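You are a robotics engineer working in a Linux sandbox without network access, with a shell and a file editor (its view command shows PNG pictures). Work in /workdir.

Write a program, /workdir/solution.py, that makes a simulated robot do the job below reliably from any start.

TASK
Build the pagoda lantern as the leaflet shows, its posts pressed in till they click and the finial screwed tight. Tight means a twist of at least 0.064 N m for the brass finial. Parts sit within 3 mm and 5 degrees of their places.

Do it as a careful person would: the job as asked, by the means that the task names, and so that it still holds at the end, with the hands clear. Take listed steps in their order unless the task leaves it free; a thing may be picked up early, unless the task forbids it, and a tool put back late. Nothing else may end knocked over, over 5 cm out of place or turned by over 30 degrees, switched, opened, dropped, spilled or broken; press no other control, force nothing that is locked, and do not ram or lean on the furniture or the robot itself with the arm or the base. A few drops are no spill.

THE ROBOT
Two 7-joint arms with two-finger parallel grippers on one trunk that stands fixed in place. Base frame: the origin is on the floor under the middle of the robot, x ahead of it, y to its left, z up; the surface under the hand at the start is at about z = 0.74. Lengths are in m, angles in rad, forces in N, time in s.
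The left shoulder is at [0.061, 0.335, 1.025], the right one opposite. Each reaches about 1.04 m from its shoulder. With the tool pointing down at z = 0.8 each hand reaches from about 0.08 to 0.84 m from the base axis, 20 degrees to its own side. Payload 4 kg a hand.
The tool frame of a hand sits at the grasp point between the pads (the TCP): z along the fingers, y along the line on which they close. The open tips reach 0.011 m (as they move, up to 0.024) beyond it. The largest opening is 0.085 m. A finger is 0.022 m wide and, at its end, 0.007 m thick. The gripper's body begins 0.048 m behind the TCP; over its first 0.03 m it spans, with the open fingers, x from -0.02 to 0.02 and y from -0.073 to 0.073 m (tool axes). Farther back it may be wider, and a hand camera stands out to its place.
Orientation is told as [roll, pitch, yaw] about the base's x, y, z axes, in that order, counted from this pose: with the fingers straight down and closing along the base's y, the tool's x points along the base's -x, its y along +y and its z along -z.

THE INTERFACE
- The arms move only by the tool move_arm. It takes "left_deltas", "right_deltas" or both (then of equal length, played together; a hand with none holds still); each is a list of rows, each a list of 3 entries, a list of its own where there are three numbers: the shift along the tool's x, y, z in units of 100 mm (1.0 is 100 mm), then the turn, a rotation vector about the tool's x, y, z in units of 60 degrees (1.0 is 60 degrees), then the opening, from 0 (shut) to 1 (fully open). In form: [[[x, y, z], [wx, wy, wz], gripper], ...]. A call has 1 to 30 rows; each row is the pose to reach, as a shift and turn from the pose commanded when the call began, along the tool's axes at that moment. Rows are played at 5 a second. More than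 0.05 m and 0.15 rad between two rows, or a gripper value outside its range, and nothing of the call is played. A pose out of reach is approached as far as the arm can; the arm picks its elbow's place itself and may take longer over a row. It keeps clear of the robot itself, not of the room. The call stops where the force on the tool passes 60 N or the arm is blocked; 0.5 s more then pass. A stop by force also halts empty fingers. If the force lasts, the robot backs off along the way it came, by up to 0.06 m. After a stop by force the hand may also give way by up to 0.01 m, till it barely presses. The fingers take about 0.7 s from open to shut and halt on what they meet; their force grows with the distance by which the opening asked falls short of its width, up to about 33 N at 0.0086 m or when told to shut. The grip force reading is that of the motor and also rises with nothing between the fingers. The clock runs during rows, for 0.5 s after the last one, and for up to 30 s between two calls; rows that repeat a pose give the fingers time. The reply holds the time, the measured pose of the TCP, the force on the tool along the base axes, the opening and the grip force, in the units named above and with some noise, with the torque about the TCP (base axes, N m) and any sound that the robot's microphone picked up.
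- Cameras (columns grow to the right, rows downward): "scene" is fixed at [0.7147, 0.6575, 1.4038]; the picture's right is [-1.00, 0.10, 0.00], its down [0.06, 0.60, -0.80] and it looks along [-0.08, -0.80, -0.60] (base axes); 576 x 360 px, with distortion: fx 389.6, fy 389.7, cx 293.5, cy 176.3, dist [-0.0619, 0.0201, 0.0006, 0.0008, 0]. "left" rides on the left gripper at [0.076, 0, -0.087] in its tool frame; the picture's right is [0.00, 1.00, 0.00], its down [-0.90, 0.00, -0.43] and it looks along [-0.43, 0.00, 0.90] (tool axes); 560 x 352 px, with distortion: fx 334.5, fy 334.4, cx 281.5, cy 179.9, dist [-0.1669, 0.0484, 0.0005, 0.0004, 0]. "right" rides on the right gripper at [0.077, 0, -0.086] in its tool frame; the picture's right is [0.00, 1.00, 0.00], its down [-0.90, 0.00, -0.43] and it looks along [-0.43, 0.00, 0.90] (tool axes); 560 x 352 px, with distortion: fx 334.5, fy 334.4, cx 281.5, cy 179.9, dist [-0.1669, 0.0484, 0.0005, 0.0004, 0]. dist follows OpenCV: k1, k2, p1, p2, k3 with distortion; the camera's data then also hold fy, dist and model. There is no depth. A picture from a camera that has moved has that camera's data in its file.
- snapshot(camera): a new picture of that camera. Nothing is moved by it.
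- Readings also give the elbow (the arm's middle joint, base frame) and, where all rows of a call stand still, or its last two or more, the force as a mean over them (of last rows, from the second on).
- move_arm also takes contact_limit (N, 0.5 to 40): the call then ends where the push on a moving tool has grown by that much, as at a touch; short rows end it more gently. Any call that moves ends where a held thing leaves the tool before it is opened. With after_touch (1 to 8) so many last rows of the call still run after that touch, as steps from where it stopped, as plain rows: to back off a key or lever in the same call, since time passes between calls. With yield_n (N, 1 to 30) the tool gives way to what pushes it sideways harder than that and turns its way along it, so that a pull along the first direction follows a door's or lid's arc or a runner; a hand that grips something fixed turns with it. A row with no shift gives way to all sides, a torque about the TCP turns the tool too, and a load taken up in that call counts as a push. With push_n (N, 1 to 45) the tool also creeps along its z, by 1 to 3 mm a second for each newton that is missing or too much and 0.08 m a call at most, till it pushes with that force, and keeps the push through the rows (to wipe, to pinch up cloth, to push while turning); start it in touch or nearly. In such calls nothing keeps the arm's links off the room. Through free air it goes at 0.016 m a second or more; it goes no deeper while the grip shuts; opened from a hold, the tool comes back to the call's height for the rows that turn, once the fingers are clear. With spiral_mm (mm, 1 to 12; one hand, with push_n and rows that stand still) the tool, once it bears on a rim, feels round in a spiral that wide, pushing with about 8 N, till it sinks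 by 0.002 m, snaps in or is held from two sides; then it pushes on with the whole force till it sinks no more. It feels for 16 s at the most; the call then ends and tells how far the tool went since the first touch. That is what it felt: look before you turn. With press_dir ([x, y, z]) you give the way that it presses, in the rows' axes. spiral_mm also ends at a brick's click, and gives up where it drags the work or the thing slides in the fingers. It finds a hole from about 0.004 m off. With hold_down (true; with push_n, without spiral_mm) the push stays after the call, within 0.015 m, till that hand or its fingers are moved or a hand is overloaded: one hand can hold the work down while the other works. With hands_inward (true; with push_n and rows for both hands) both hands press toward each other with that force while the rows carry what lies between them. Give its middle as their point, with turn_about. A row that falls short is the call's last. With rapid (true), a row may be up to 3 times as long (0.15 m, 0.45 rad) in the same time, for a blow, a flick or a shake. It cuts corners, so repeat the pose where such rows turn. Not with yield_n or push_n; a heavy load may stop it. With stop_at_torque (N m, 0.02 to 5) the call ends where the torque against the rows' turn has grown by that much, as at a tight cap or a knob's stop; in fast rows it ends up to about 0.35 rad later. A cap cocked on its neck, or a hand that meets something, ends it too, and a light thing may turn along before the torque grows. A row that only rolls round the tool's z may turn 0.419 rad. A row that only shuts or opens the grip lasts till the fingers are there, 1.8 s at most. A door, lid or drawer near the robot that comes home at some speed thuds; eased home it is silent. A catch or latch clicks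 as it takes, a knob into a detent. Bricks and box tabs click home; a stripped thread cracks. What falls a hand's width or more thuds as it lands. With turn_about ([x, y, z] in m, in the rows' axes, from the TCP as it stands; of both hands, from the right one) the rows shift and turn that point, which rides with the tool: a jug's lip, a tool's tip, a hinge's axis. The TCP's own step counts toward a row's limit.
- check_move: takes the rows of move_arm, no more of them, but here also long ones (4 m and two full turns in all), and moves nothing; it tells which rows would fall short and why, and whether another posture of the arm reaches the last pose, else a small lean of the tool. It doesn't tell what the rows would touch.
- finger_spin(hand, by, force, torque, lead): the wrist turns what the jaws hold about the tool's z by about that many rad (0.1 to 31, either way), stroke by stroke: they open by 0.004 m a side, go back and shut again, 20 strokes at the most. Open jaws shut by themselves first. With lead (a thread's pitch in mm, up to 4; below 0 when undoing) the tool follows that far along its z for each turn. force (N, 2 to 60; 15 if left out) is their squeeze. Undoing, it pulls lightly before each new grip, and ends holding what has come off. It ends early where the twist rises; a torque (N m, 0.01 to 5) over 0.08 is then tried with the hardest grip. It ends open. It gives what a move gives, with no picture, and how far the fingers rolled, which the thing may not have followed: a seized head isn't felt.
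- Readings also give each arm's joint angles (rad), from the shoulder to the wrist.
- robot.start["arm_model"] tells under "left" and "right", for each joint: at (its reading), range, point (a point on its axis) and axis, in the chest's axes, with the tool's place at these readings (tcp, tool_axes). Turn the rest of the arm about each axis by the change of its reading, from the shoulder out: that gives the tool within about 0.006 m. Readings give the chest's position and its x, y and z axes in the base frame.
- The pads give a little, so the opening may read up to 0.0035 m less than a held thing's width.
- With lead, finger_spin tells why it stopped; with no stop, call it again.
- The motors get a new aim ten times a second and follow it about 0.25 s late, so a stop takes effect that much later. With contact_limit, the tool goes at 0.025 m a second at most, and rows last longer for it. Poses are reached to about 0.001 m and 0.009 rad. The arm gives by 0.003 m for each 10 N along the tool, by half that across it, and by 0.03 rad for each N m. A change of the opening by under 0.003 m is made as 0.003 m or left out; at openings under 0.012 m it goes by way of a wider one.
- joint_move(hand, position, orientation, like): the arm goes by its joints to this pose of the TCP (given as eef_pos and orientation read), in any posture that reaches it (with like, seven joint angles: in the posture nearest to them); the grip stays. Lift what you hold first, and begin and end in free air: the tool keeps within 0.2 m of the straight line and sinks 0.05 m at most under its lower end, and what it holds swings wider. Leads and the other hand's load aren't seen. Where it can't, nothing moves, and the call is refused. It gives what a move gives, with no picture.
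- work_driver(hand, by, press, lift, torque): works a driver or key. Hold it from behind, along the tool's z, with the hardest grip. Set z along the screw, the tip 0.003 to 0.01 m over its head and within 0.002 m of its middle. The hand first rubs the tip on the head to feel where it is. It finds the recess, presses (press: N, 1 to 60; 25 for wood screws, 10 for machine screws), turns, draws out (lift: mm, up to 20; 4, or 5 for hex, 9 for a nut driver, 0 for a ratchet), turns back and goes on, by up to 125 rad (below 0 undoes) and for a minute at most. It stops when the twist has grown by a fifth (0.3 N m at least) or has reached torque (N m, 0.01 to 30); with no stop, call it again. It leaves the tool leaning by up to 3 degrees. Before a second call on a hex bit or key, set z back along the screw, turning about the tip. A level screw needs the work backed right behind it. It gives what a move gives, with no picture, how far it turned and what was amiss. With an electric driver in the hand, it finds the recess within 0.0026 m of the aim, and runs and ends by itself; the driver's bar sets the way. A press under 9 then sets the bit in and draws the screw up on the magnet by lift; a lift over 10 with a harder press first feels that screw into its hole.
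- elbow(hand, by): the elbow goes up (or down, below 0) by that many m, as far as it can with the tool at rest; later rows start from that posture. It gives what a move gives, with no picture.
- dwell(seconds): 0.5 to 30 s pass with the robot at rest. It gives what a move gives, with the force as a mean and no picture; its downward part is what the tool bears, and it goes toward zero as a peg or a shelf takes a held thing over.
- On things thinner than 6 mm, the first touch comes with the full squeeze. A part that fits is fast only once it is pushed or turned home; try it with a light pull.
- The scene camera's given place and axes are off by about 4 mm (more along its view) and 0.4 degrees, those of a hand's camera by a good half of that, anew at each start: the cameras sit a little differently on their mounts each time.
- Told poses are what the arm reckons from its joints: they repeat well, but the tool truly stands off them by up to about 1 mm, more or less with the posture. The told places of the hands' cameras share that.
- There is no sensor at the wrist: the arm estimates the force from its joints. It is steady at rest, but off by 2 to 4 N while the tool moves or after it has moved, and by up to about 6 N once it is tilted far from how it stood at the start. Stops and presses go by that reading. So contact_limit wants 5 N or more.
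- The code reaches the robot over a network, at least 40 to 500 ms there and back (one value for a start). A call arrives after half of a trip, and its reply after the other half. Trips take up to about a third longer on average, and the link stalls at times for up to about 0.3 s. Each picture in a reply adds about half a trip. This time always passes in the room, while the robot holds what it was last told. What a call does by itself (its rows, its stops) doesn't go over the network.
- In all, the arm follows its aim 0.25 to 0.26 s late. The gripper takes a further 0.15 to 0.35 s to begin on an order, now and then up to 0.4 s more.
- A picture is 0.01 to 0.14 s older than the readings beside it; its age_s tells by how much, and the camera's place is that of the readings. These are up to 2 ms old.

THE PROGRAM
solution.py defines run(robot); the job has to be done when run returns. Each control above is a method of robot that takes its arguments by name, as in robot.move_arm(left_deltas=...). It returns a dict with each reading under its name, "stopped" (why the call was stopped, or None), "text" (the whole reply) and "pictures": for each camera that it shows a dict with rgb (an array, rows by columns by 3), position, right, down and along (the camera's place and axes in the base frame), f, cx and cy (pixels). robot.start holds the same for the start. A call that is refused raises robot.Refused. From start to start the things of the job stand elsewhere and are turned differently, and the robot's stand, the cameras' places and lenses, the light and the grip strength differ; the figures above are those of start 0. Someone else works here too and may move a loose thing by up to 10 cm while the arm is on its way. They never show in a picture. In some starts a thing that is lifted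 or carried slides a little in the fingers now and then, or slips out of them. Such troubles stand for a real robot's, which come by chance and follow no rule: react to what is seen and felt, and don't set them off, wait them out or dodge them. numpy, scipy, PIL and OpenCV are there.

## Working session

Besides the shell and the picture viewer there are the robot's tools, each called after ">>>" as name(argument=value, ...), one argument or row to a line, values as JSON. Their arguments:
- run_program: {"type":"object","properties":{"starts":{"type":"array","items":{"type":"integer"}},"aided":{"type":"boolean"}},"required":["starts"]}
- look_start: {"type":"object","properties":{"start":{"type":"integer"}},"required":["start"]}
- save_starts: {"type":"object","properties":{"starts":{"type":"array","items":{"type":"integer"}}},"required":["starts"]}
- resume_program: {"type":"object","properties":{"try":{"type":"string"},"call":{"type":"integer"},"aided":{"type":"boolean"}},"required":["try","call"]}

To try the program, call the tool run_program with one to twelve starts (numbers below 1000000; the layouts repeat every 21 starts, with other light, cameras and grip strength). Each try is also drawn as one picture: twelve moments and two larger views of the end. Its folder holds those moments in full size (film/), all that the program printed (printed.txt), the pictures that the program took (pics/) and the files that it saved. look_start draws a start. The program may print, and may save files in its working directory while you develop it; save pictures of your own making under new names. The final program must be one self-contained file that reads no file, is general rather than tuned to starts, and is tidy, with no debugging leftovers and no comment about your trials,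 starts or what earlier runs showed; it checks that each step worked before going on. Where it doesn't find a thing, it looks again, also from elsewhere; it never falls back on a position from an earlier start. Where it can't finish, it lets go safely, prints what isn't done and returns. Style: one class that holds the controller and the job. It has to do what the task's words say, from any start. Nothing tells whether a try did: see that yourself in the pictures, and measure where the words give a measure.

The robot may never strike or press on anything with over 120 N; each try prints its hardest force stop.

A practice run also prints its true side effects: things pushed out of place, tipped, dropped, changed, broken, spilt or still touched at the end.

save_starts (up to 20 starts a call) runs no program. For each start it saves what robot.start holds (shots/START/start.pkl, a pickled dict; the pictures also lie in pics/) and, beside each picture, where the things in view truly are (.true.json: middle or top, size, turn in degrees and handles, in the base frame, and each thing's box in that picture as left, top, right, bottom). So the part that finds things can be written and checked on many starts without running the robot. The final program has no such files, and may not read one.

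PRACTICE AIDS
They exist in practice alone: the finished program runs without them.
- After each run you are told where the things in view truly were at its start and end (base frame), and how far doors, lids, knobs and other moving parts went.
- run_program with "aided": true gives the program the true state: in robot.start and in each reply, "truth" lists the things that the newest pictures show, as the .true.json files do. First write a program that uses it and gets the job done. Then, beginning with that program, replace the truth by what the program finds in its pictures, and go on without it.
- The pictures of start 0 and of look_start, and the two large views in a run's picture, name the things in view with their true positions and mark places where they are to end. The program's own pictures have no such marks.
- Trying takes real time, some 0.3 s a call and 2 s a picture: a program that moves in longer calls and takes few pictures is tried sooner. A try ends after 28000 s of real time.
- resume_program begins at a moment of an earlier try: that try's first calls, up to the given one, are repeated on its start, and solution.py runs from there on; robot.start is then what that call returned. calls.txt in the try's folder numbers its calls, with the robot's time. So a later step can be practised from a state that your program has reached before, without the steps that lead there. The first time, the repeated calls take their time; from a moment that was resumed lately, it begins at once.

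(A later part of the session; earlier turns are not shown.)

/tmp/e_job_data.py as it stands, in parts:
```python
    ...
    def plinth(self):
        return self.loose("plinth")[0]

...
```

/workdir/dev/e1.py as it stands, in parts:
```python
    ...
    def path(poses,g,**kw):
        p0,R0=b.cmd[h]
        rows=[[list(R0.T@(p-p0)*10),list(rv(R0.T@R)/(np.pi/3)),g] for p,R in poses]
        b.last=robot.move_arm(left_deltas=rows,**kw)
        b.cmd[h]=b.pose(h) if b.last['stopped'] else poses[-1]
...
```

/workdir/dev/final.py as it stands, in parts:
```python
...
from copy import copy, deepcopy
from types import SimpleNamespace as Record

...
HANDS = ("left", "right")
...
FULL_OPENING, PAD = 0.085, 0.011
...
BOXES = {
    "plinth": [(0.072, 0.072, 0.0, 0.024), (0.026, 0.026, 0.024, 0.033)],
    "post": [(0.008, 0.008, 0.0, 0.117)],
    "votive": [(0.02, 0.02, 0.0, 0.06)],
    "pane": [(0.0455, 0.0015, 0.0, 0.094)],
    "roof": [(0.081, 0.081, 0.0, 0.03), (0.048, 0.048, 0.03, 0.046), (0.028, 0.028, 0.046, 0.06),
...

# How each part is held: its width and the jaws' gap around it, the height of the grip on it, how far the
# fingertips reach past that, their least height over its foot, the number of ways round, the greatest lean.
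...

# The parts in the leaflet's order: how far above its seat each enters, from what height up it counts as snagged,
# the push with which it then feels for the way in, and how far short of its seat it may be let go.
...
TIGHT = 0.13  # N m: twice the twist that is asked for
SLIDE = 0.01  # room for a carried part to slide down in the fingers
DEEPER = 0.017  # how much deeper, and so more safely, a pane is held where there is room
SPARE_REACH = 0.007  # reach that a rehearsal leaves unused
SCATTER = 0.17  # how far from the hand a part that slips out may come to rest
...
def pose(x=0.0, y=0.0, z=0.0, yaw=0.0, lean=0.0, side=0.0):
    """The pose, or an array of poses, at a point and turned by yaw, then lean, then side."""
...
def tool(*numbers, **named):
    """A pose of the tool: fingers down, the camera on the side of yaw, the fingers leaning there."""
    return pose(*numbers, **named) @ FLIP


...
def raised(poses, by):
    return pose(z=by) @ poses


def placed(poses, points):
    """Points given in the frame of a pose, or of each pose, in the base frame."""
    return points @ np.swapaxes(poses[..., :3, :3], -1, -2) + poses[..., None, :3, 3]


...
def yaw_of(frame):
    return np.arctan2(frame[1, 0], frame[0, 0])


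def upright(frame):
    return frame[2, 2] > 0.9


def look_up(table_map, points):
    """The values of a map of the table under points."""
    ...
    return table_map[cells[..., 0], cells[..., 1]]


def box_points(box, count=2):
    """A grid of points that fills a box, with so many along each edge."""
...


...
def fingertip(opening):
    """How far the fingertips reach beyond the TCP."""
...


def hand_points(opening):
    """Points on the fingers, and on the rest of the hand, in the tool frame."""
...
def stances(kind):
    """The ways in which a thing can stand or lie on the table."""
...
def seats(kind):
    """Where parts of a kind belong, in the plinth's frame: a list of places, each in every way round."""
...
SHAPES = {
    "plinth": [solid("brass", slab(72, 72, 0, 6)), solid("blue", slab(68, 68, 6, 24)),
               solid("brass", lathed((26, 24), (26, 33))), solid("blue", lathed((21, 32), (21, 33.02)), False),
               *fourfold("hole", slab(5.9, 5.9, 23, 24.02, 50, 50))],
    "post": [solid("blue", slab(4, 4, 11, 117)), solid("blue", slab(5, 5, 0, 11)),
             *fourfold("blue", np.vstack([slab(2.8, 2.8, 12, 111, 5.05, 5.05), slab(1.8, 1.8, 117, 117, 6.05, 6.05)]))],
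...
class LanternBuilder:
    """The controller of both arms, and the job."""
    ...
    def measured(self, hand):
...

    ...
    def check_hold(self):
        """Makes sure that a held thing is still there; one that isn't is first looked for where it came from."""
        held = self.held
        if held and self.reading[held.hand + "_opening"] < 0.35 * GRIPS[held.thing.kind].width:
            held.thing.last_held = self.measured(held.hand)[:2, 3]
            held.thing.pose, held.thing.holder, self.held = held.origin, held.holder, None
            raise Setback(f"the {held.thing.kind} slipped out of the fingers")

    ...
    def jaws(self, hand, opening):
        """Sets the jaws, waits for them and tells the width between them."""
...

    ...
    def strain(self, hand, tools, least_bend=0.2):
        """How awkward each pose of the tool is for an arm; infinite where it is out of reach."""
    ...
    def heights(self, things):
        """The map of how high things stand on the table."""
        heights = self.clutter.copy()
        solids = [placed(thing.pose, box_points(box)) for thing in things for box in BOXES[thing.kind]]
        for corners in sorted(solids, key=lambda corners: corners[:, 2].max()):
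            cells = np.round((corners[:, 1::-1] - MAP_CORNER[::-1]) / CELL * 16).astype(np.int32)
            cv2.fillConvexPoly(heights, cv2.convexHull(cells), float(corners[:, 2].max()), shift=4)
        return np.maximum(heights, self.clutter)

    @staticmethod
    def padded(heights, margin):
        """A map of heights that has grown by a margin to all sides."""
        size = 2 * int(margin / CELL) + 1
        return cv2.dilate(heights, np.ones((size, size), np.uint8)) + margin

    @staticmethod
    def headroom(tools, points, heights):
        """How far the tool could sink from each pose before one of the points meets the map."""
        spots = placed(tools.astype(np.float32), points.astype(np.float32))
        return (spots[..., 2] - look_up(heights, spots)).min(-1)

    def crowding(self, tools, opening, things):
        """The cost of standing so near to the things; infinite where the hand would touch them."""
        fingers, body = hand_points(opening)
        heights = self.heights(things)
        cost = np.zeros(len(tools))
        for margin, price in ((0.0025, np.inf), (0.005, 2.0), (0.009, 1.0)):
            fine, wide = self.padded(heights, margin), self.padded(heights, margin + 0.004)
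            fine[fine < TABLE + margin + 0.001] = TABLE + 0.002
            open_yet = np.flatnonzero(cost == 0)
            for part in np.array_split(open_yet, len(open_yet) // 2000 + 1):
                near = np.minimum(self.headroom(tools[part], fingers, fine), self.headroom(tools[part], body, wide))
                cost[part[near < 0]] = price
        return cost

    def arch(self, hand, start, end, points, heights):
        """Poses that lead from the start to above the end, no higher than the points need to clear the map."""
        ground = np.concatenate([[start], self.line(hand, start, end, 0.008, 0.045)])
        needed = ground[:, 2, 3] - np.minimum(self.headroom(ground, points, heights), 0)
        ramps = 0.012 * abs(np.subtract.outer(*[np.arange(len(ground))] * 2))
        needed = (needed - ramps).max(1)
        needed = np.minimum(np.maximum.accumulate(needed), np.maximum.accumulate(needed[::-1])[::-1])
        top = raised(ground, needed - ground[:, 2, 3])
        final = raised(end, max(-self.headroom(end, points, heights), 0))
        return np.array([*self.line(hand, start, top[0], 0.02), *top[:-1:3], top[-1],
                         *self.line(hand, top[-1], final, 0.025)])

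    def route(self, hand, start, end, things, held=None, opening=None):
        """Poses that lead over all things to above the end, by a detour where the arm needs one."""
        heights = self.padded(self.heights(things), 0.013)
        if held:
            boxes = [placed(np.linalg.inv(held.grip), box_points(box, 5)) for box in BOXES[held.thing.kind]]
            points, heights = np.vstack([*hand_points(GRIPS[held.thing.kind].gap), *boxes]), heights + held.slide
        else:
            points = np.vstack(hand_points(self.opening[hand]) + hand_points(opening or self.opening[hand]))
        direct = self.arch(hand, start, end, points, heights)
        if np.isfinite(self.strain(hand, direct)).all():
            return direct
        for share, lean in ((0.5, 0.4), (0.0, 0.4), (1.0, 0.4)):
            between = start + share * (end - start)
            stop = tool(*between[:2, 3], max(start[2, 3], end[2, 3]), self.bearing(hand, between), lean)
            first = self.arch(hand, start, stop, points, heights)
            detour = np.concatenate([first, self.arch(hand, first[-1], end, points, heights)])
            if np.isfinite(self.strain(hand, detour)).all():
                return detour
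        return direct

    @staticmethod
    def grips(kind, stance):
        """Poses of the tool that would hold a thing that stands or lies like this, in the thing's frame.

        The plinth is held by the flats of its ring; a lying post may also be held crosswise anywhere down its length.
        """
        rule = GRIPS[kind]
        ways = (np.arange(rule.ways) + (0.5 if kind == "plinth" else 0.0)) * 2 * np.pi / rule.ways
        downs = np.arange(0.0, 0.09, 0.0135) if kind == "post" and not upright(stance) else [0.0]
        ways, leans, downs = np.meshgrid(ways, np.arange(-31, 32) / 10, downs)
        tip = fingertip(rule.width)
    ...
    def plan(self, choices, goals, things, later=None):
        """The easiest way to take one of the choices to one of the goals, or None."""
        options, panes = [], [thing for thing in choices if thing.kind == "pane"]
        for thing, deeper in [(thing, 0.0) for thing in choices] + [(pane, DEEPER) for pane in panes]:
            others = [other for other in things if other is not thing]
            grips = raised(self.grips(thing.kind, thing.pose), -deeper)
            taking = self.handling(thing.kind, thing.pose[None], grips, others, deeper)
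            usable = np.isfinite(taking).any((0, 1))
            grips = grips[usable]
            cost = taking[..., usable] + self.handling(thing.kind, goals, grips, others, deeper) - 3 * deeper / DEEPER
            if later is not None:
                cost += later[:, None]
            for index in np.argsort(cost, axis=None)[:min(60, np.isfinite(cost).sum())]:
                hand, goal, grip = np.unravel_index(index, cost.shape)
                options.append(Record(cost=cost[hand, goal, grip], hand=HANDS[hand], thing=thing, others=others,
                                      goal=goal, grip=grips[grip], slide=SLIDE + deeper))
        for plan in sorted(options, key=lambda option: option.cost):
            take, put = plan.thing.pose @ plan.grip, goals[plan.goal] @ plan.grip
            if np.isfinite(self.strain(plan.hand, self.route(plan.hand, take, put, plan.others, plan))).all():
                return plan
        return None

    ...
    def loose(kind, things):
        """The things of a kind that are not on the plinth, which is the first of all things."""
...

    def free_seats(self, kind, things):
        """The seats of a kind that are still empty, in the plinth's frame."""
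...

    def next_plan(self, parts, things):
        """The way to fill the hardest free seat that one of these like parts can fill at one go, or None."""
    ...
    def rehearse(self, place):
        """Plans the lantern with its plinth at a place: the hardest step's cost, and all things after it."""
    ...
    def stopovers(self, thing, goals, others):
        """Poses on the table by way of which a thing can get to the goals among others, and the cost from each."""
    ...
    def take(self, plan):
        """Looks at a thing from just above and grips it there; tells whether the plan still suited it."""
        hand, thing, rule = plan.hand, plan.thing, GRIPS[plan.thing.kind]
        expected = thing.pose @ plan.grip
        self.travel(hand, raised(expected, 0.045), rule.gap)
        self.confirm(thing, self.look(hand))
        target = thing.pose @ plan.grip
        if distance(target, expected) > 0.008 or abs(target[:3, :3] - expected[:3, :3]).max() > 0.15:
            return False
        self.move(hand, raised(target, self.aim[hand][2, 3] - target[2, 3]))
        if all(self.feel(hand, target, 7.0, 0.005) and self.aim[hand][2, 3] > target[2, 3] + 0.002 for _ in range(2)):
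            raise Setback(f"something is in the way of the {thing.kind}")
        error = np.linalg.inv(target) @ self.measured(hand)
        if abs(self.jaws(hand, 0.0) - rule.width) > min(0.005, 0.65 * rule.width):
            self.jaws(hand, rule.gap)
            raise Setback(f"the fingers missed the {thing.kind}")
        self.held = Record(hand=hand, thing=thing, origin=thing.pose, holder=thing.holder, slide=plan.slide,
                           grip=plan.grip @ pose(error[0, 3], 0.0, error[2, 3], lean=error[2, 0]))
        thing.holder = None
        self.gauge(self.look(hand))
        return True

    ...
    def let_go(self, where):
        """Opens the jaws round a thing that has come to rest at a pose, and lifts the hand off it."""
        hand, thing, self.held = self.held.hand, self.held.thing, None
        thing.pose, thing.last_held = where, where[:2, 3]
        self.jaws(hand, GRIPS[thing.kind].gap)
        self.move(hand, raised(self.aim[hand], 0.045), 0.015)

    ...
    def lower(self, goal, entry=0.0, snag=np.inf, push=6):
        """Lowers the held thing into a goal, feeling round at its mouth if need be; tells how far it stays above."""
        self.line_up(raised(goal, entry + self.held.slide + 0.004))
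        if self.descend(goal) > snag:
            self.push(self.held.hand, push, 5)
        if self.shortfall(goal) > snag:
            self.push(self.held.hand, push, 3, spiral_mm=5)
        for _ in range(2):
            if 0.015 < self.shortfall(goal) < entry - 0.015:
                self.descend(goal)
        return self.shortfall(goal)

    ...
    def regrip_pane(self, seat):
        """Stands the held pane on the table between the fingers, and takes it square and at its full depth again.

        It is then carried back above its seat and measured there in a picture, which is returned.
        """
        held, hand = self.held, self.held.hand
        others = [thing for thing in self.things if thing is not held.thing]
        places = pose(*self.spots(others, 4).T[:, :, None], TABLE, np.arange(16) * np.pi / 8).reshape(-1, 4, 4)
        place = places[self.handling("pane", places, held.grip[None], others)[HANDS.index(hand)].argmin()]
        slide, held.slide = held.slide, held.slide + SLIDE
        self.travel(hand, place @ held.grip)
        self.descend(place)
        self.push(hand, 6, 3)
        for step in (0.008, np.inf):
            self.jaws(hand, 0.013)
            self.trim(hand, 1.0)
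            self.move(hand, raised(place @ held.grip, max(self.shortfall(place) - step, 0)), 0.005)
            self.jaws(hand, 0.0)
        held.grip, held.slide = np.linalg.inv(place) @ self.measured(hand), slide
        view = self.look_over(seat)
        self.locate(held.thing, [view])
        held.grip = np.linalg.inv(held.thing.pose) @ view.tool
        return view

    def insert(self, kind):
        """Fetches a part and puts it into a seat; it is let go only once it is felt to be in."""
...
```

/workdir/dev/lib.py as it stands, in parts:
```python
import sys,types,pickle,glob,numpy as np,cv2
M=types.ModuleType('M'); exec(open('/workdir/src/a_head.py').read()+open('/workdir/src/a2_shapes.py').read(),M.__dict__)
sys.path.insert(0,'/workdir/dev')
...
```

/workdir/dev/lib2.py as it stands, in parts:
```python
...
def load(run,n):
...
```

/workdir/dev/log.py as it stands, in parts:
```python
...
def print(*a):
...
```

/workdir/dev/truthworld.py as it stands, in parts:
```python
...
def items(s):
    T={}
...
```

View /workdir/view/end038.png

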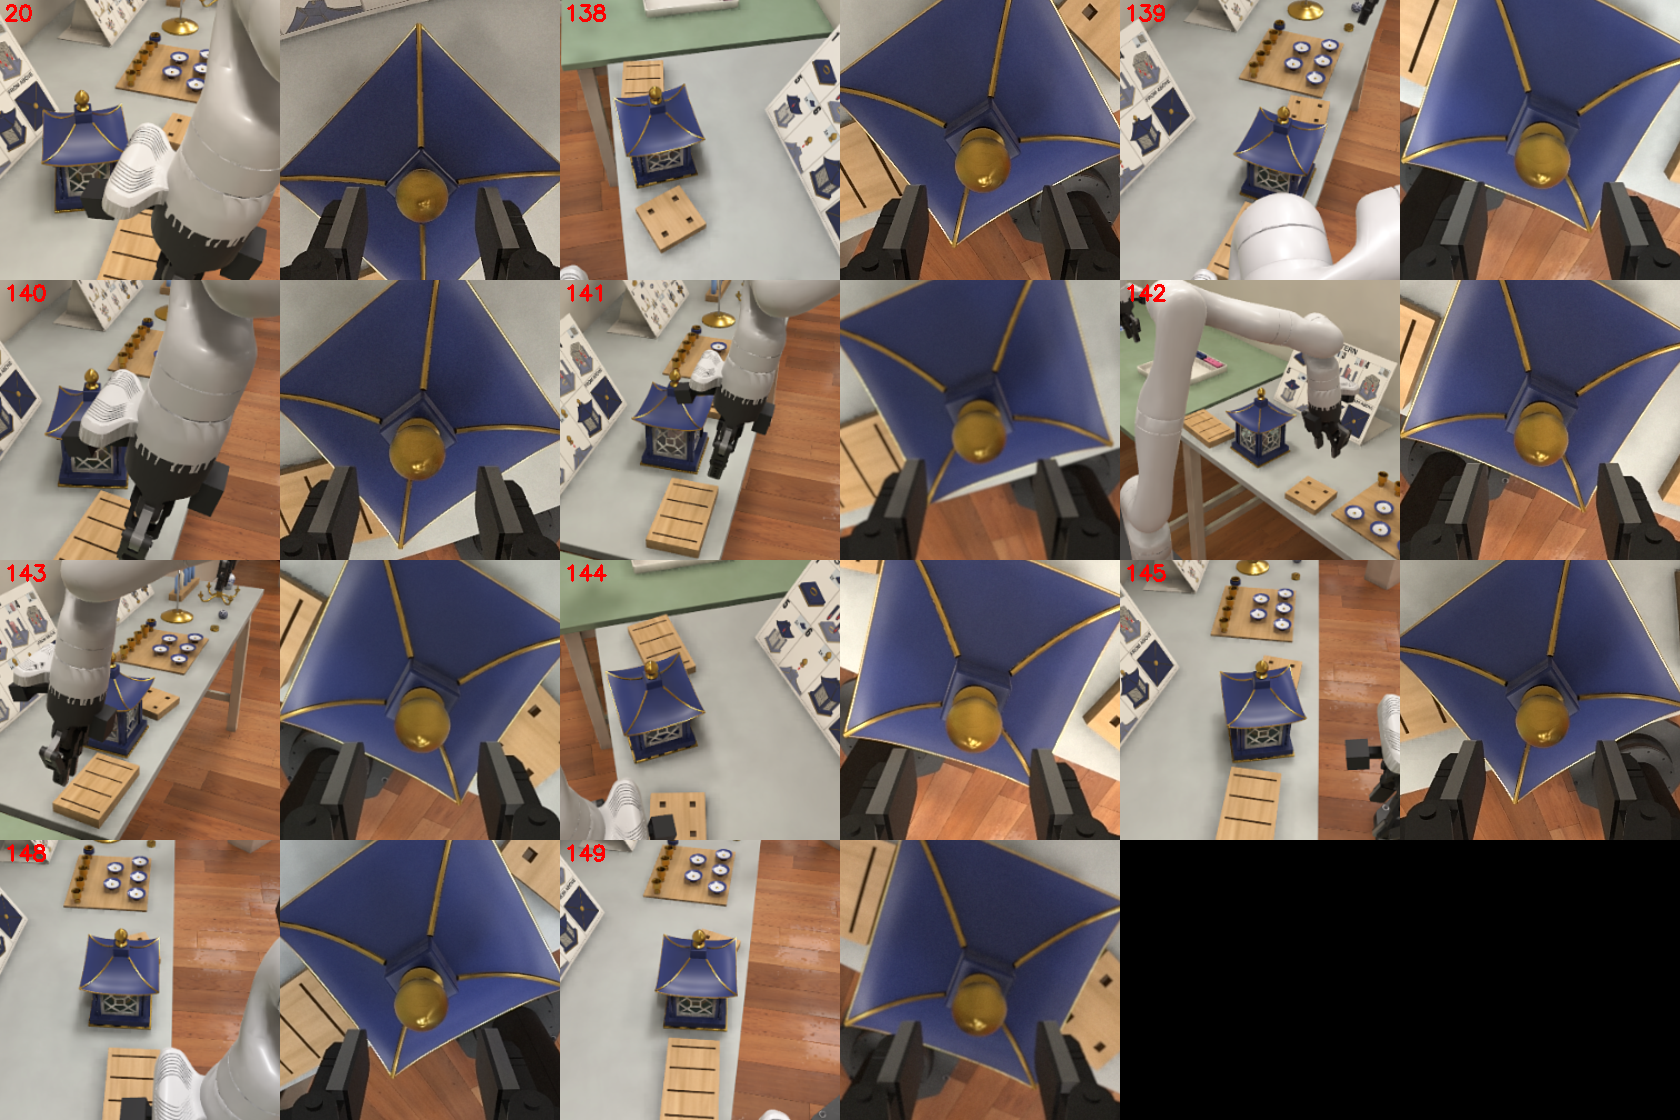

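```bash
cd /workdir && python3 - <<'E'
import glob,cv2,numpy as np
r='/workdir/runs/038_start147/pics/'
ims=[cv2.imread(r+n+'.png') for n in ('304_right','306_right','314_right','340_right','342_right','344_right')]
cv2.imwrite('/workdir/view/f147.png',np.vstack([np.hstack(ims[:3]),np.hstack(ims[3:])]))
E
cat dev/mkresume.py; cat dev/lib2.py
```

```text
"""usage: mkresume.py run n [stop]  -> dev/resume_tail.py ; state at view n (held part above its seat)"""
import sys,base64,zlib; sys.path.insert(0,'/workdir/dev')
from lib2 import *
run,n=sys.argv[1],int(sys.argv[2]); stop=len(sys.argv)>3
d=pickle.load(open('/workdir/runs/%s/v%03d.pkl'%(run,n),'rb')); p=pickle.load(open('/workdir/runs/%s/v%03d.pkl'%(run,n-1),'rb'))
st=pickle.load(open([f for f in sorted(glob.glob('/workdir/runs/%s/state*.pk'%run)) if int(f[-6:-3])<=n][-1],'rb'))
v=d['view']; S=dict(things=d['things'],held=d['held'],mount=d['mount'],balance=d['balance'],hand=v['hand'],rig=np.linalg.inv(v['told'])@v['tool'],origin=p['things'][d['held'][0]][1],clutter=st['clutter'],bare=st['bare'],shoulder=st['shoulder'])
open('/workdir/dev/resume_tail.py','w').write('''
import base64,zlib
_ST=_pk.loads(zlib.decompress(base64.b64decode(%r)))
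def _init(s,robot):
    S=_ST; s.robot=robot; s.reading=robot.start; s.shoulder=S['shoulder']; s.aim={h:s.measured(h) for h in HANDS}
    s.opening={h:FULL_OPENING for h in HANDS}; s.opening[S['hand']]=0.0
    s.rig={S['hand']:S['rig']}; s.mount=S['mount']; s.balance=S['balance']; s.reach=REACH; s.clicked=False
    s.things=[Record(kind=k,pose=p,holder=h,home=m,last_held=None,short=0) for k,p,h,m in S['things']]
    for t in s.things:
        if t.holder is not None: t.holder=s.things[t.holder]
    s.plinth=s.things[0]; s.clutter=S['clutter']; s.bare=S['bare']
    t=s.things[S['held'][0]]
    s.held=Record(hand=S['hand'],thing=t,grip=S['held'][1],origin=S['origin'],holder=[o for o in s.things if o.kind==t.kind+' block'][0],slide=SLIDE+(DEEPER if S['held'][1][2,3]<0.08 else 0))
    ss=np.concatenate(seats(t.kind)); w=s.plinth.pose@ss; seat=ss[np.argmin(distance(w,t.pose)+abs(w[:,:3,:3]-t.pose[:3,:3]).sum((1,2)))]
    s.fetch=lambda k:seat
    try:
        s.insert(t.kind); s.finish_pane(t); t.home=True; print('Done with the held part')
    except Setback as e: print('Setback',e)
    del s.fetch
    if %r: s.build=lambda:None
LanternBuilder.__init__=_init
'''%(base64.b64encode(zlib.compress(pickle.dumps(S))),stop))
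import sys,pickle,os,glob
os.environ['OMP_NUM_THREADS']='1'
sys.path.insert(0,'/workdir/dev')
import numpy as np, cv2
np.set_printoptions(suppress=True,linewidth=200,precision=4)
import final as F
from final import *
def load(run,n):
    d=pickle.load(open('/workdir/runs/%s/v%03d.pkl'%(run,n),'rb'))
    v=Record(**d['view']); v.rgb=v.rgb.astype(np.float32)
    b=LanternBuilder.__new__(LanternBuilder)
    b.things=[Record(kind=k,pose=p,holder=h,home=m,last_held=None,short=0) for k,p,h,m in d['things']]
    for t in b.things:
        if t.holder is not None: t.holder=b.things[t.holder]
    b.plinth=b.things[0]; b.mount=d['mount']; b.balance=d['balance']; b.reading={'time_s':d['time']}
    b.held=d['held'] and Record(hand=v.hand,thing=b.things[d['held'][0]],grip=d['held'][1])
    return b,v
def draw(b,v,things,scale=2,col=(0,0,255)):
    im=cv2.resize(v.rgb.astype(np.uint8)[...,::-1],None,fx=scale,fy=scale,interpolation=cv2.INTER_CUBIC).copy()
    m=b.outline(v,things)
    for p in m.pixels: cv2.circle(im,tuple(int(x) for x in ((p+.5)*scale-.5).round()),1,col,-1)
    return im
```

View /workdir/view/f147.png

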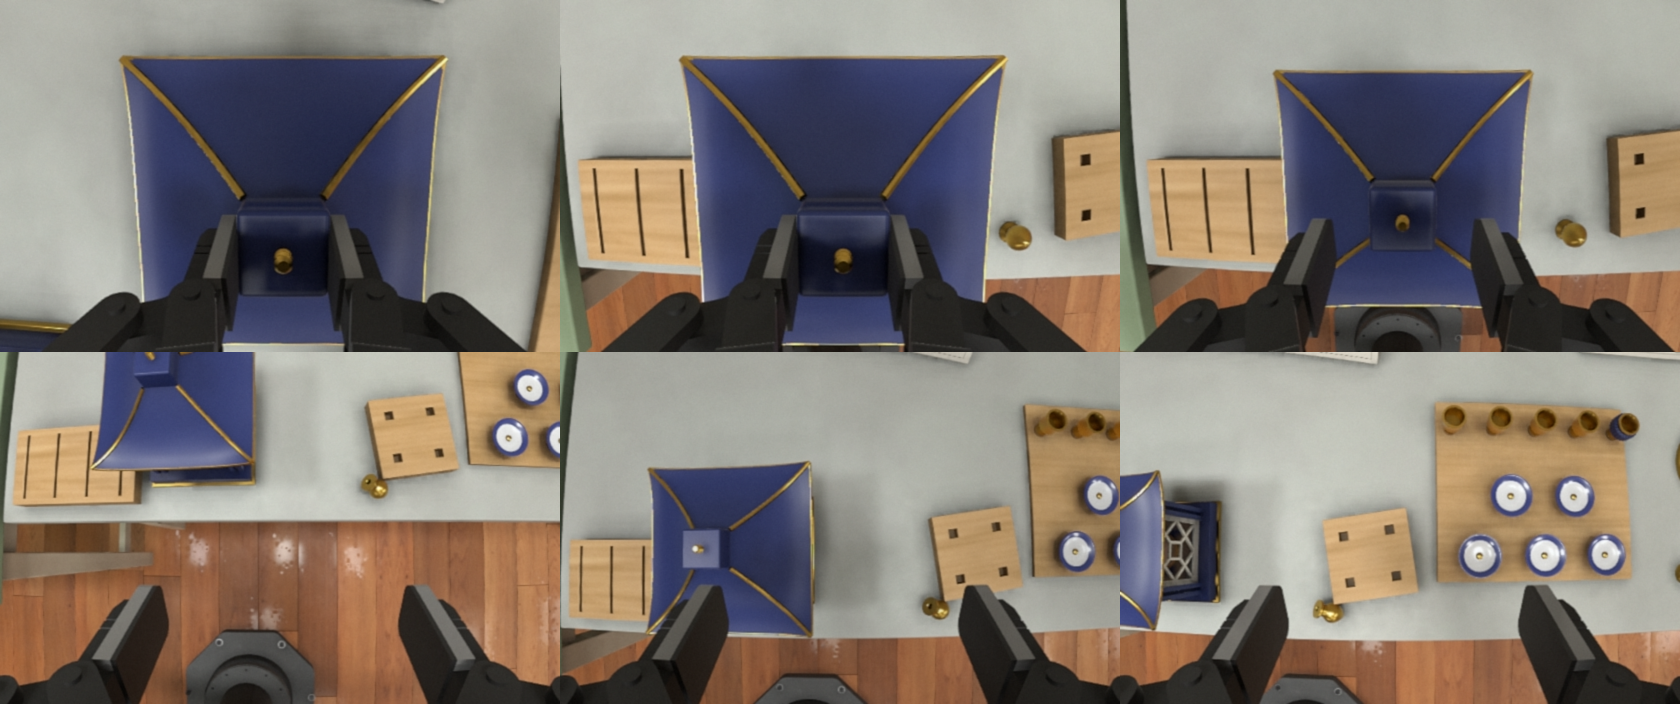

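```bash
cd /workdir && for r in 020 023 026 027 031 035 037 038; do echo -n "$r: "; cat runs/${r}_*/printed.txt | grep -o "the [a-z]* slipped\|Not done.*\|can't bring the [a-z]*\|missed the [a-z]*" | sort | uniq -c | tr '\n' ';'; echo; done; grep -n "take finial\|Setback\|put_aside\|pin_down" runs/037_start11/log.txt | cut -c1-200; grep -l "Not done" runs/0{20,23,26,27,31,35}_*/printed.txt | xargs -I{} sh -c 'echo {}; sort {} | uniq -c | head -5'
```

```text
020:       1 Not done: roof, votive, finial, post, pane, pane, pane, pane;     12 can't bring the post;      1 the pane slipped;      3 the post slipped;      2 the votive slipped;
023:       1 the finial slipped;      3 the pane slipped;      1 the roof slipped;      2 the votive slipped;
026:       2 Not done: roof, finial, pane;      7 can't bring the pane;      1 missed the roof;      1 the finial slipped;      1 the pane slipped;      2 the post slipped;      1 the votive slipped;
027:       1 the finial slipped;      1 the pane slipped;      2 the post slipped;      1 the votive slipped;
031:       1 Not done: roof, finial, pane, pane, pane;      1 the pane slipped;      2 the votive slipped;
035:       2 the finial slipped;      2 the pane slipped;      2 the post slipped;
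037:       1 the finial slipped;
038:       1 Not done: finial;      6 can't bring the finial;      1 missed the finial;      5 the finial slipped;      1 the post slipped;
131: 472.2 take finial left True cost 14.1 [0.765, 0.178, 0.773, 1.04, -0.363, -0.186] op 0.0258 cpu 43
134: 486.7 put_aside finial -> True [0.748 0.302 0.74 ] up 1.00
137: 496.1 take finial left True cost 0.0 [0.746, 0.302, 0.77, -0.254, 0.2, 0.0] op 0.0258 cpu 44
139:Setback: the finial slipped out of the fingers
144: 531.0 pin_down finial 0.97 up 1.00 [0.745 0.282 0.76 ] err [-0.3 -0.4 -0.3] tilt 0
146: 557.0 pin_down finial 0.97 up 1.00 [0.745 0.282 0.76 ] err [-0.2 -0.2 -0.2] tilt 0
150: 570.4 take finial left True cost 0.0 [0.743, 0.282, 0.77, -0.077, 0.2, 0.0] op 0.0262 cpu 58
runs/020_start8/printed.txt
      1 Not done: roof, votive, finial, post, pane, pane, pane, pane
     12 Setback: the hands can't bring the post to its place
      2 Setback: the post slipped out of the fingers
runs/026_start54/printed.txt
      1 Not done: roof, finial, pane
      6 Setback: the pane is not to be seen
      1 Setback: the pane slipped out of the fingers
      1 Setback: the post slipped out of the fingers
runs/026_start56/printed.txt
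      1 Not done: roof, finial, pane
      2 Setback: the finial is not to be seen
      7 Setback: the hands can't bring the pane to its place
runs/031_start91/printed.txt
      1 Not done: roof, finial, pane, pane, pane
      6 Setback: the pane is not to be seen
      1 Setback: the pane slipped out of the fingers
```

```bash
cd /workdir && cp solution.py dev/solution_038.py && cp dev/final.py dev/final_038.py && grep -n "GRIPS\|SLIDE\|DEEPER\|\.slide\|self\.grips\|self\.handling" src/*.py | cut -c1-150 && python3 - <<'E'
import re
def sub(p,pairs):
    s=open(p).read()
    for a,b in pairs:
        assert s.count(a)==1,(p,a,s.count(a))
        s=s.replace(a,b)
    open(p,'w').write(s)
s=open('src/a_head.py').read()
old=s[s.index('# How each part is held:'):s.index("# The parts in the leaflet's order")]
new='''# How each part is held: its width and the jaws' gap around it, the height of the grip on it, the fingertips'
# least height over its foot, the number of ways round, how far the fingertips reach past the grip, the greatest
# lean, the lift that frees it, the room for it to slide down in the fingers, and the price of holding it so.
hold = partial(Record, depth=PAD, lean=1.05, lift=0.06, slide=0.01, price=0.0, by_ends=False)
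GRIPS = {
    "plinth": hold(width=0.05, gap=0.07, height=0.03, floor=0.0255, ways=12, lean=0.31),
    "post": hold(width=0.016, gap=0.032, height=0.099, floor=0.004, ways=4),
    "votive": hold(width=0.04, gap=0.054, height=0.05, floor=0.003, ways=24),
    "pane": hold(width=0.003, gap=0.018, height=0.077, floor=0.003, ways=2, lean=0.85, lift=0.132),
    "roof": hold(width=0.032, gap=0.052, height=0.07, floor=0.0605, ways=4, lean=0.75),
    "finial": hold(width=0.027, gap=0.044, height=0.022, floor=0.0025, ways=36, depth=0.016),
}

# A pane is held deeper, and so more safely, where there is room; a lying part by its ends where its sides have none.
OTHER_GRIPS = {
    "pane": hold(width=0.003, gap=0.018, height=0.06, floor=0.003, ways=2, lean=0.85, lift=0.149, slide=0.027,
                 price=-3.0),
    "votive": hold(width=0.06, gap=0.074, height=0.03, floor=0.003, ways=60, price=100.0, by_ends=True),
    "finial": hold(width=0.04, gap=0.054, height=0.02, floor=0.0025, ways=60, price=100.0, by_ends=True),
}

'''
sub('src/a_head.py',[(old,new),('from types import','from functools import partial\nfrom types import'),
 ('SLIDE = 0.01  # room for a carried part to slide down in the fingers\n',''),
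 ('DEEPER = 0.017  # how much deeper, and so more safely, a pane is held where there is room\n','')])
sub('src/b_arm.py',[('0.35 * GRIPS[held.thing.kind].width','0.35 * held.rule.width')])
s=open('src/c_plan.py').read()
old=s[s.index('    @staticmethod\n    def grips('):s.index('        for plan in sorted(options')]
new='''    @staticmethod
    def grips(kind, rule, stance):
        """Poses of the tool that would hold a thing that stands or lies like this, in the thing's frame.

        The plinth is held by the flats of its ring; a lying post may also be held crosswise anywhere down its length.
        """
        ways = (np.arange(rule.ways) + (0.5 if kind == "plinth" else 0.0)) * 2 * np.pi / rule.ways
        if rule.by_ends:
            ways, sides, shifts = np.meshgrid(ways, [-np.pi / 2, np.pi / 2], [-0.005, 0.0, 0.005])
            frames = (tool(z=rule.height, yaw=ways, side=sides) @ pose(shifts)).reshape(-1, 4, 4)
        else:
            downs = np.arange(0.0, 0.09, 0.0135) if kind == "post" and not upright(stance) else [0.0]
            ways, leans, downs = np.meshgrid(ways, np.arange(-31, 32) / 10, downs)
            frames = tool(z=rule.height - downs, yaw=ways, lean=leans)[(downs == 0) | (abs(np.sin(leans)) > 0.8)]
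        points, tip = stance @ frames, fingertip(rule.width)
        ahead, aside, along = points[:, 2, :3].T
        points = points[(ahead > -0.6) & (abs(aside) < 0.2) & (along < -np.cos(rule.lean))]
        tools = points @ pose(z=rule.depth - tip)
        lowest = placed(tools, box_points((PAD, rule.gap / 2 + 0.007, tip, tip)))[..., 2].min(-1)
        foot = stance[2, 3] if upright(stance) else points[:, 2, 3] - GRIPS[kind].width / 2
        tools[:, 2, 3] += np.maximum(foot + rule.floor - lowest, 0)
        return np.linalg.inv(stance) @ tools

    def handling(self, rule, poses, grips, things):
        """The cost of holding a thing among others and lifting it off, for each hand, pose of the thing and grip."""
        tools = poses[:, None] @ grips
        cost = np.array([self.strain(hand, tools) + self.strain(hand, raised(tools, rule.lift)) for hand in HANDS]) / 2
        usable = np.isfinite(cost).any(0)
        cost[:, usable] += self.crowding(tools[usable], rule.gap, things)
        return cost

    def onward(self, kind, poses, goals, later, things):
        """The least cost of moving a thing from each of these poses to a goal, with the goal's later cost."""
        if not len(poses) or not len(goals):
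            return np.full(len(poses), np.inf)
        rule = GRIPS[kind]
        grips = self.grips(kind, rule, poses[0])
        putting = (self.handling(rule, goals, grips, things) + later[:, None]).min(1)
        usable = np.isfinite(putting).any(0)
        cost = self.handling(rule, poses, grips[usable], things) + putting[:, None, usable]
        return cost.min((0, 2), initial=np.inf)

    def plan(self, choices, goals, things, later=None):
        """The easiest way to take one of the choices to one of the goals, or None."""
        holds = [(thing, table[thing.kind]) for table in (GRIPS, OTHER_GRIPS) for thing in choices
                 if thing.kind in table]
        options = []
        for thing, rule in holds:
            others = [other for other in things if other is not thing]
            grips = self.grips(thing.kind, rule, thing.pose)
            taking = self.handling(rule, thing.pose[None], grips, others)
            usable = np.isfinite(taking).any((0, 1))
            grips = grips[usable]
            cost = taking[..., usable] + self.handling(rule, goals, grips, others) + rule.price
            if later is not None:
                cost += later[:, None]
            for index in np.argsort(cost, axis=None)[:min(60, np.isfinite(cost).sum())]:
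                hand, goal, grip = np.unravel_index(index, cost.shape)
                options.append(Record(cost=cost[hand, goal, grip], hand=HANDS[hand], thing=thing, others=others,
                                      goal=goal, grip=grips[grip], rule=rule))
'''
sub('src/c_plan.py',[(old,new),('np.vstack([*hand_points(GRIPS[held.thing.kind].gap), *boxes]), heights + held.slide','np.vstack([*hand_points(held.rule.gap), *boxes]), heights + held.rule.slide')])
sub('src/e_job.py',[('plan.hand, plan.thing, GRIPS[plan.thing.kind]','plan.hand, plan.thing, plan.rule'),
 ('holder=thing.holder, slide=plan.slide,','holder=thing.holder, rule=rule,'),
 ('''        hand, thing, self.held = self.held.hand, self.held.thing, None
''','''        hand, thing, rule, self.held = self.held.hand, self.held.thing, self.held.rule, None
'''),('self.jaws(hand, GRIPS[thing.kind].gap)','self.jaws(hand, rule.gap)'),
 ('entry + self.held.slide + 0.004','entry + self.held.rule.slide + 0.004'),
 ('self.handling("pane", places,','self.handling(GRIPS["pane"], places,'),
 ('''        slide, held.slide = held.slide, held.slide + SLIDE
''','''        rule, held.rule = held.rule, copy(held.rule)
        held.rule.slide += GRIPS["pane"].slide
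'''),('held.grip, held.slide = np.linalg.inv(place) @ self.measured(hand), slide','held.grip, held.rule = np.linalg.inv(place) @ self.measured(hand), rule')])
E
dev/mk.sh && python3 dev/lint.py | head -5; awk 'length>120' solution.py; grep -n "SLIDE\b\|DEEPER\|\.slide" solution.py | cut -c1-140
```

```text
src/a_head.py:46:GRIPS = {
src/a_head.py:66:SLIDE = 0.01  # room for a carried part to slide down in the fingers
src/a_head.py:67:DEEPER = 0.017  # how much deeper, and so more safely, a pane is held where there is room
src/b_arm.py:67:        if held and self.reading[held.hand + "_opening"] < 0.35 * GRIPS[held.thing.kind].width:
src/c_plan.py:76:            points, heights = np.vstack([*hand_points(GRIPS[held.thing.kind].gap), *boxes]), heights + held.slide
src/c_plan.py:97:        rule = GRIPS[kind]
src/c_plan.py:115:        cost[:, usable] += self.crowding(tools[usable], GRIPS[kind].gap, things)
src/c_plan.py:122:        grips = self.grips(kind, poses[0])
src/c_plan.py:123:        putting = (self.handling(kind, goals, grips, things) + later[:, None]).min(1)
src/c_plan.py:125:        cost = self.handling(kind, poses, grips[usable], things) + putting[:, None, usable]
src/c_plan.py:131:        for thing, deeper in [(thing, 0.0) for thing in choices] + [(pane, DEEPER) for pane in panes]:
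src/c_plan.py:133:            grips = raised(self.grips(thing.kind, thing.pose), -deeper)
src/c_plan.py:134:            taking = self.handling(thing.kind, thing.pose[None], grips, others, deeper)
src/c_plan.py:137:            cost = taking[..., usable] + self.handling(thing.kind, goals, grips, others, deeper) - 3 * deeper / DEEPER
src/c_plan.py:143:                                      goal=goal, grip=grips[grip], slide=SLIDE + deeper))
src/c_plan.py:204:        grips = tool(z=GRIPS["pane"].height + 0.13, lean=np.arange(7) / 10)
src/c_plan.py:247:            alike = 16 if GRIPS[thing.kind].ways > 4 else 1
src/e_job.py:6:        hand, thing, rule = plan.hand, plan.thing, GRIPS[plan.thing.kind]
src/e_job.py:20:        self.held = Record(hand=hand, thing=thing, origin=thing.pose, holder=thing.holder, slide=plan.slide,
src/e_job.py:38:        self.jaws(hand, GRIPS[thing.kind].gap)
src/e_job.py:62:        self.line_up(raised(goal, entry + self.held.slide + 0.004))
src/e_job.py:137:        post, pads = self.held.thing, view.tool @ pose(z=fingertip(GRIPS["post"].width) - PAD)
src/e_job.py:145:        tips = (self.held.grip @ pose(z=fingertip(GRIPS["pane"].width)))[2, 3]
src/e_job.py:159:        place = places[self.handling("pane", places, held.grip[None], others)[HANDS.index(hand)].argmin()]
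src/e_job.py:160:        slide, held.slide = held.slide, held.slide + SLIDE
src/e_job.py:169:        held.grip, held.slide = np.linalg.inv(place) @ self.measured(hand), slide
src/e_job.py:271:        rule, stroke = GRIPS["finial"], 1.05
1492 solution.py
unused run 1491
unused __init__ 358
unused local free_seats {'self'}
unused local matches {'score'}
no docstring: ['wrap', 'unit', 'raised', 'distance', 'yaw_of', 'upright', 'middle', 'run', 'thing', '__init__', 'measured', 'bearing', 'nearest_hand', 'move', 'rest_pose', 'rest', 'camera', 'group', 'put', 'views_round', 'shortfall', 'look_over', 'active_hand', 'undone', 'spread', 'usable', 'seen', 'scores', 'grip', 'least_lean', 'turn', 'errors']
566:            points, heights = np.vstack([*hand_points(held.rule.gap), *boxes]), heights + held.rule.slide
1171:        self.line_up(raised(goal, entry + self.held.rule.slide + 0.004))
1270:        held.rule.slide += GRIPS["pane"].slide
```

```bash
cd /workdir && cat > dev/t_same.py <<'E'
"""old and new planners must give the same plans on stored states"""
import sys,os,glob,pickle,time
os.environ['OMP_NUM_THREADS']='1'; sys.path.insert(0,'/workdir/dev')
import numpy as np, final as N, final_038 as O
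from multiprocessing import Pool
def mk(M,f):
    st=pickle.load(open(f,'rb')); b=M.LanternBuilder.__new__(M.LanternBuilder)
    b.things=[M.Record(kind=k,pose=p,holder=h,home=m,last_held=None,short=0) for k,p,h,m in st['things']]
    for t in b.things:
        if t.holder is not None: t.holder=b.things[t.holder]
    b.plinth=b.things[0]; b.clutter=st['clutter']; b.bare=st['bare']; b.shoulder=st['shoulder']; b.reach=M.REACH; b.held=None
    return b
def summary(M,f):
    b=mk(M,f); out=[]; t0=time.process_time()
    h,things=b.rehearse(b.plinth.pose); out.append(h)
    for kind in ('post','votive','pane','roof','finial'):
        parts=b.loose(kind,b.things)
        if not parts: continue
        p=b.next_plan(parts,b.things); out+= [p.cost,*p.grip.ravel()] if p else [np.inf]
    fin=b.loose('finial',b.things)
    if fin:
        later=[t for t in things if t.kind!='finial']
        so,c=b.stopovers(fin[0],b.plinth.pose@M.seats('finial')[0],later)
        for th in (later,b.things):
            p=b.plan([fin[0]],so,th,c); out+=[p.cost,*p.grip.ravel()] if p else [np.inf]
    return np.array(out),time.process_time()-t0
def one(f):
    (a,ta),(b,tb)=summary(O,f),summary(N,f)
    same=a.shape==b.shape and np.allclose(a,b,atol=1e-6)
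    return f.split('/')[-2:],same,round(ta,1),round(tb,1),'' if same else ([round(x,1) for x in a if x>1.01],[round(x,1) for x in b if x>1.01])
if __name__=='__main__':
    fs=sorted(glob.glob('/workdir/runs/03[57]_*/state016.pk')+glob.glob('/workdir/runs/027_*/state016.pk'))
    with Pool(4) as p:
        for r in p.imap(one,fs): print(*r)
E
timeout 560 python3 dev/t_same.py
```

```text
['027_start67', 'state016.pk'] True 4.5 5.8 
['027_start68', 'state016.pk'] True 3.8 4.2 
['027_start69', 'state016.pk'] True 4.1 4.2 
['027_start70', 'state016.pk'] True 3.9 3.9 
['027_start71', 'state016.pk'] True 4.7 4.9 
['027_start72', 'state016.pk'] True 4.7 4.8 
['027_start73', 'state016.pk'] True 4.2 4.1 
['027_start74', 'state016.pk'] True 4.0 4.0 
['027_start75', 'state016.pk'] True 4.2 4.0 
['027_start76', 'state016.pk'] True 4.2 4.6 
['027_start77', 'state016.pk'] True 4.8 5.5 
['027_start78', 'state016.pk'] True 4.2 4.1 
['035_start126', 'state016.pk'] True 4.3 4.4 
['035_start127', 'state016.pk'] True 4.4 4.1 
['035_start128', 'state016.pk'] True 3.6 4.4 
['035_start129', 'state016.pk'] True 4.5 4.6 
['035_start130', 'state016.pk'] True 4.5 5.6 
['035_start131', 'state016.pk'] True 3.2 3.2 
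['035_start132', 'state016.pk'] True 3.2 3.3 
['035_start133', 'state016.pk'] True 4.2 3.4 
['035_start134', 'state016.pk'] True 3.9 3.7 
['035_start135', 'state016.pk'] True 3.6 3.4 
['035_start136', 'state016.pk'] True 3.0 2.9 
['035_start137', 'state016.pk'] True 2.9 2.9 
['037_start11', 'state016.pk'] True 2.9 3.2 
['037_start128', 'state016.pk'] True 3.0 3.2 
['037_start17', 'state016.pk'] True 3.2 4.4 
['037_start5', 'state016.pk'] True 3.1 3.4 
```

```bash
cd /workdir && cat > dev/t_wall.py <<'E'
"""finial / votive lying against a block or the plinth: which planner finds a way?"""
import sys,os,glob,pickle,collections
os.environ['OMP_NUM_THREADS']='1'; sys.path.insert(0,'/workdir/dev')
import numpy as np, final as N, final_038 as O
from t_same import mk
from multiprocessing import Pool
def stage(b,kind):
    """things as they stand when this kind is fetched"""
    for k in ('post','votive','pane','roof'):
        if k==kind: break
        for t,s in zip([t for t in b.things if t.kind==k],N.seats(k)):
            t.pose=b.plinth.pose@s[0]; t.holder=b.plinth; t.home=True
def against(b,kind,rng):
    part=[t for t in b.things if t.kind==kind][0]
    pts=np.vstack([p.points for p in N.SHAPES[kind]])
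    others=[t for t in b.things if t is not part and not (t.kind=='roof' and t.holder)]
    H=b.heights(others)
    for _ in range(500):
        wall=rng.choice([t for t in b.things if t.kind in('plinth','post block','pane block')])
        side=rng.integers(4); L,W=N.BOXES[wall.kind][0][:2]; d,w=((L,W),(W,L))[side%2]
        turn=rng.normal()*0.2 if rng.random()<0.7 else rng.uniform(-1.6,1.6)
        P=N.pose(0,rng.uniform(-w,w),0,np.pi/2+turn+np.pi*rng.integers(2))@N.stances(kind)[1]
        P=N.pose(d-N.placed(P,pts)[:,0].min()+0.0003)@P
        P=N.pose(*wall.pose[:2,3],0,N.yaw_of(wall.pose)+side*np.pi/2)@P
        inner=N.placed(P,0.8*(pts-pts.mean(0))+pts.mean(0))
        if N.look_up(H,inner).max()<N.TABLE+0.001 and N.look_up(b.bare,inner).all(): return P,wall.kind
def way(M,f,kind,P):
    b=mk(M,f); stage(b,kind); part=[t for t in b.things if t.kind==kind][0]; part.pose=P
    goals=b.plinth.pose@np.concatenate(b.free_seats(kind,b.things)); others=[t for t in b.things if t is not part]
    so,c=b.stopovers(part,goals,others); return b.plan([part],so,b.things,c)
def one(a):
    f,kind,seed=a; b=mk(N,f); stage(b,kind); P,wall=against(b,kind,np.random.default_rng(seed))
    p=way(N,f,kind,P)
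    return kind,wall,'none' if p is None else 'ends' if p.rule.by_ends else 'plain',f,seed
if __name__=='__main__':
    fs=sorted(glob.glob('/workdir/runs/035_*/state016.pk')+glob.glob('/workdir/runs/027_*/state016.pk'))
    jobs=[(f,k,i*10+j) for i,f in enumerate(fs) for k in ('finial','votive') for j in range(5)]
    with Pool(4) as p: R=p.map(one,jobs)
    pickle.dump(R,open('/tmp/wall.pk','wb'))
    for k,v in sorted(collections.Counter(r[:3] for r in R).items()): print(k,v)
E
time timeout 570 python3 dev/t_wall.py
```

```text
('finial', 'pane block', 'ends') 19
('finial', 'pane block', 'none') 25
('finial', 'pane block', 'plain') 1
('finial', 'plinth', 'none') 40
('finial', 'post block', 'ends') 14
('finial', 'post block', 'none') 17
('finial', 'post block', 'plain') 4
('votive', 'pane block', 'ends') 26
('votive', 'pane block', 'none') 5
('votive', 'pane block', 'plain') 8
('votive', 'plinth', 'ends') 21
('votive', 'plinth', 'none') 28
('votive', 'plinth', 'plain') 2
('votive', 'post block', 'ends') 18
('votive', 'post block', 'none') 10
('votive', 'post block', 'plain') 2
real	1m8.731s
user	2m0.822s
sys	0m14.593s
```

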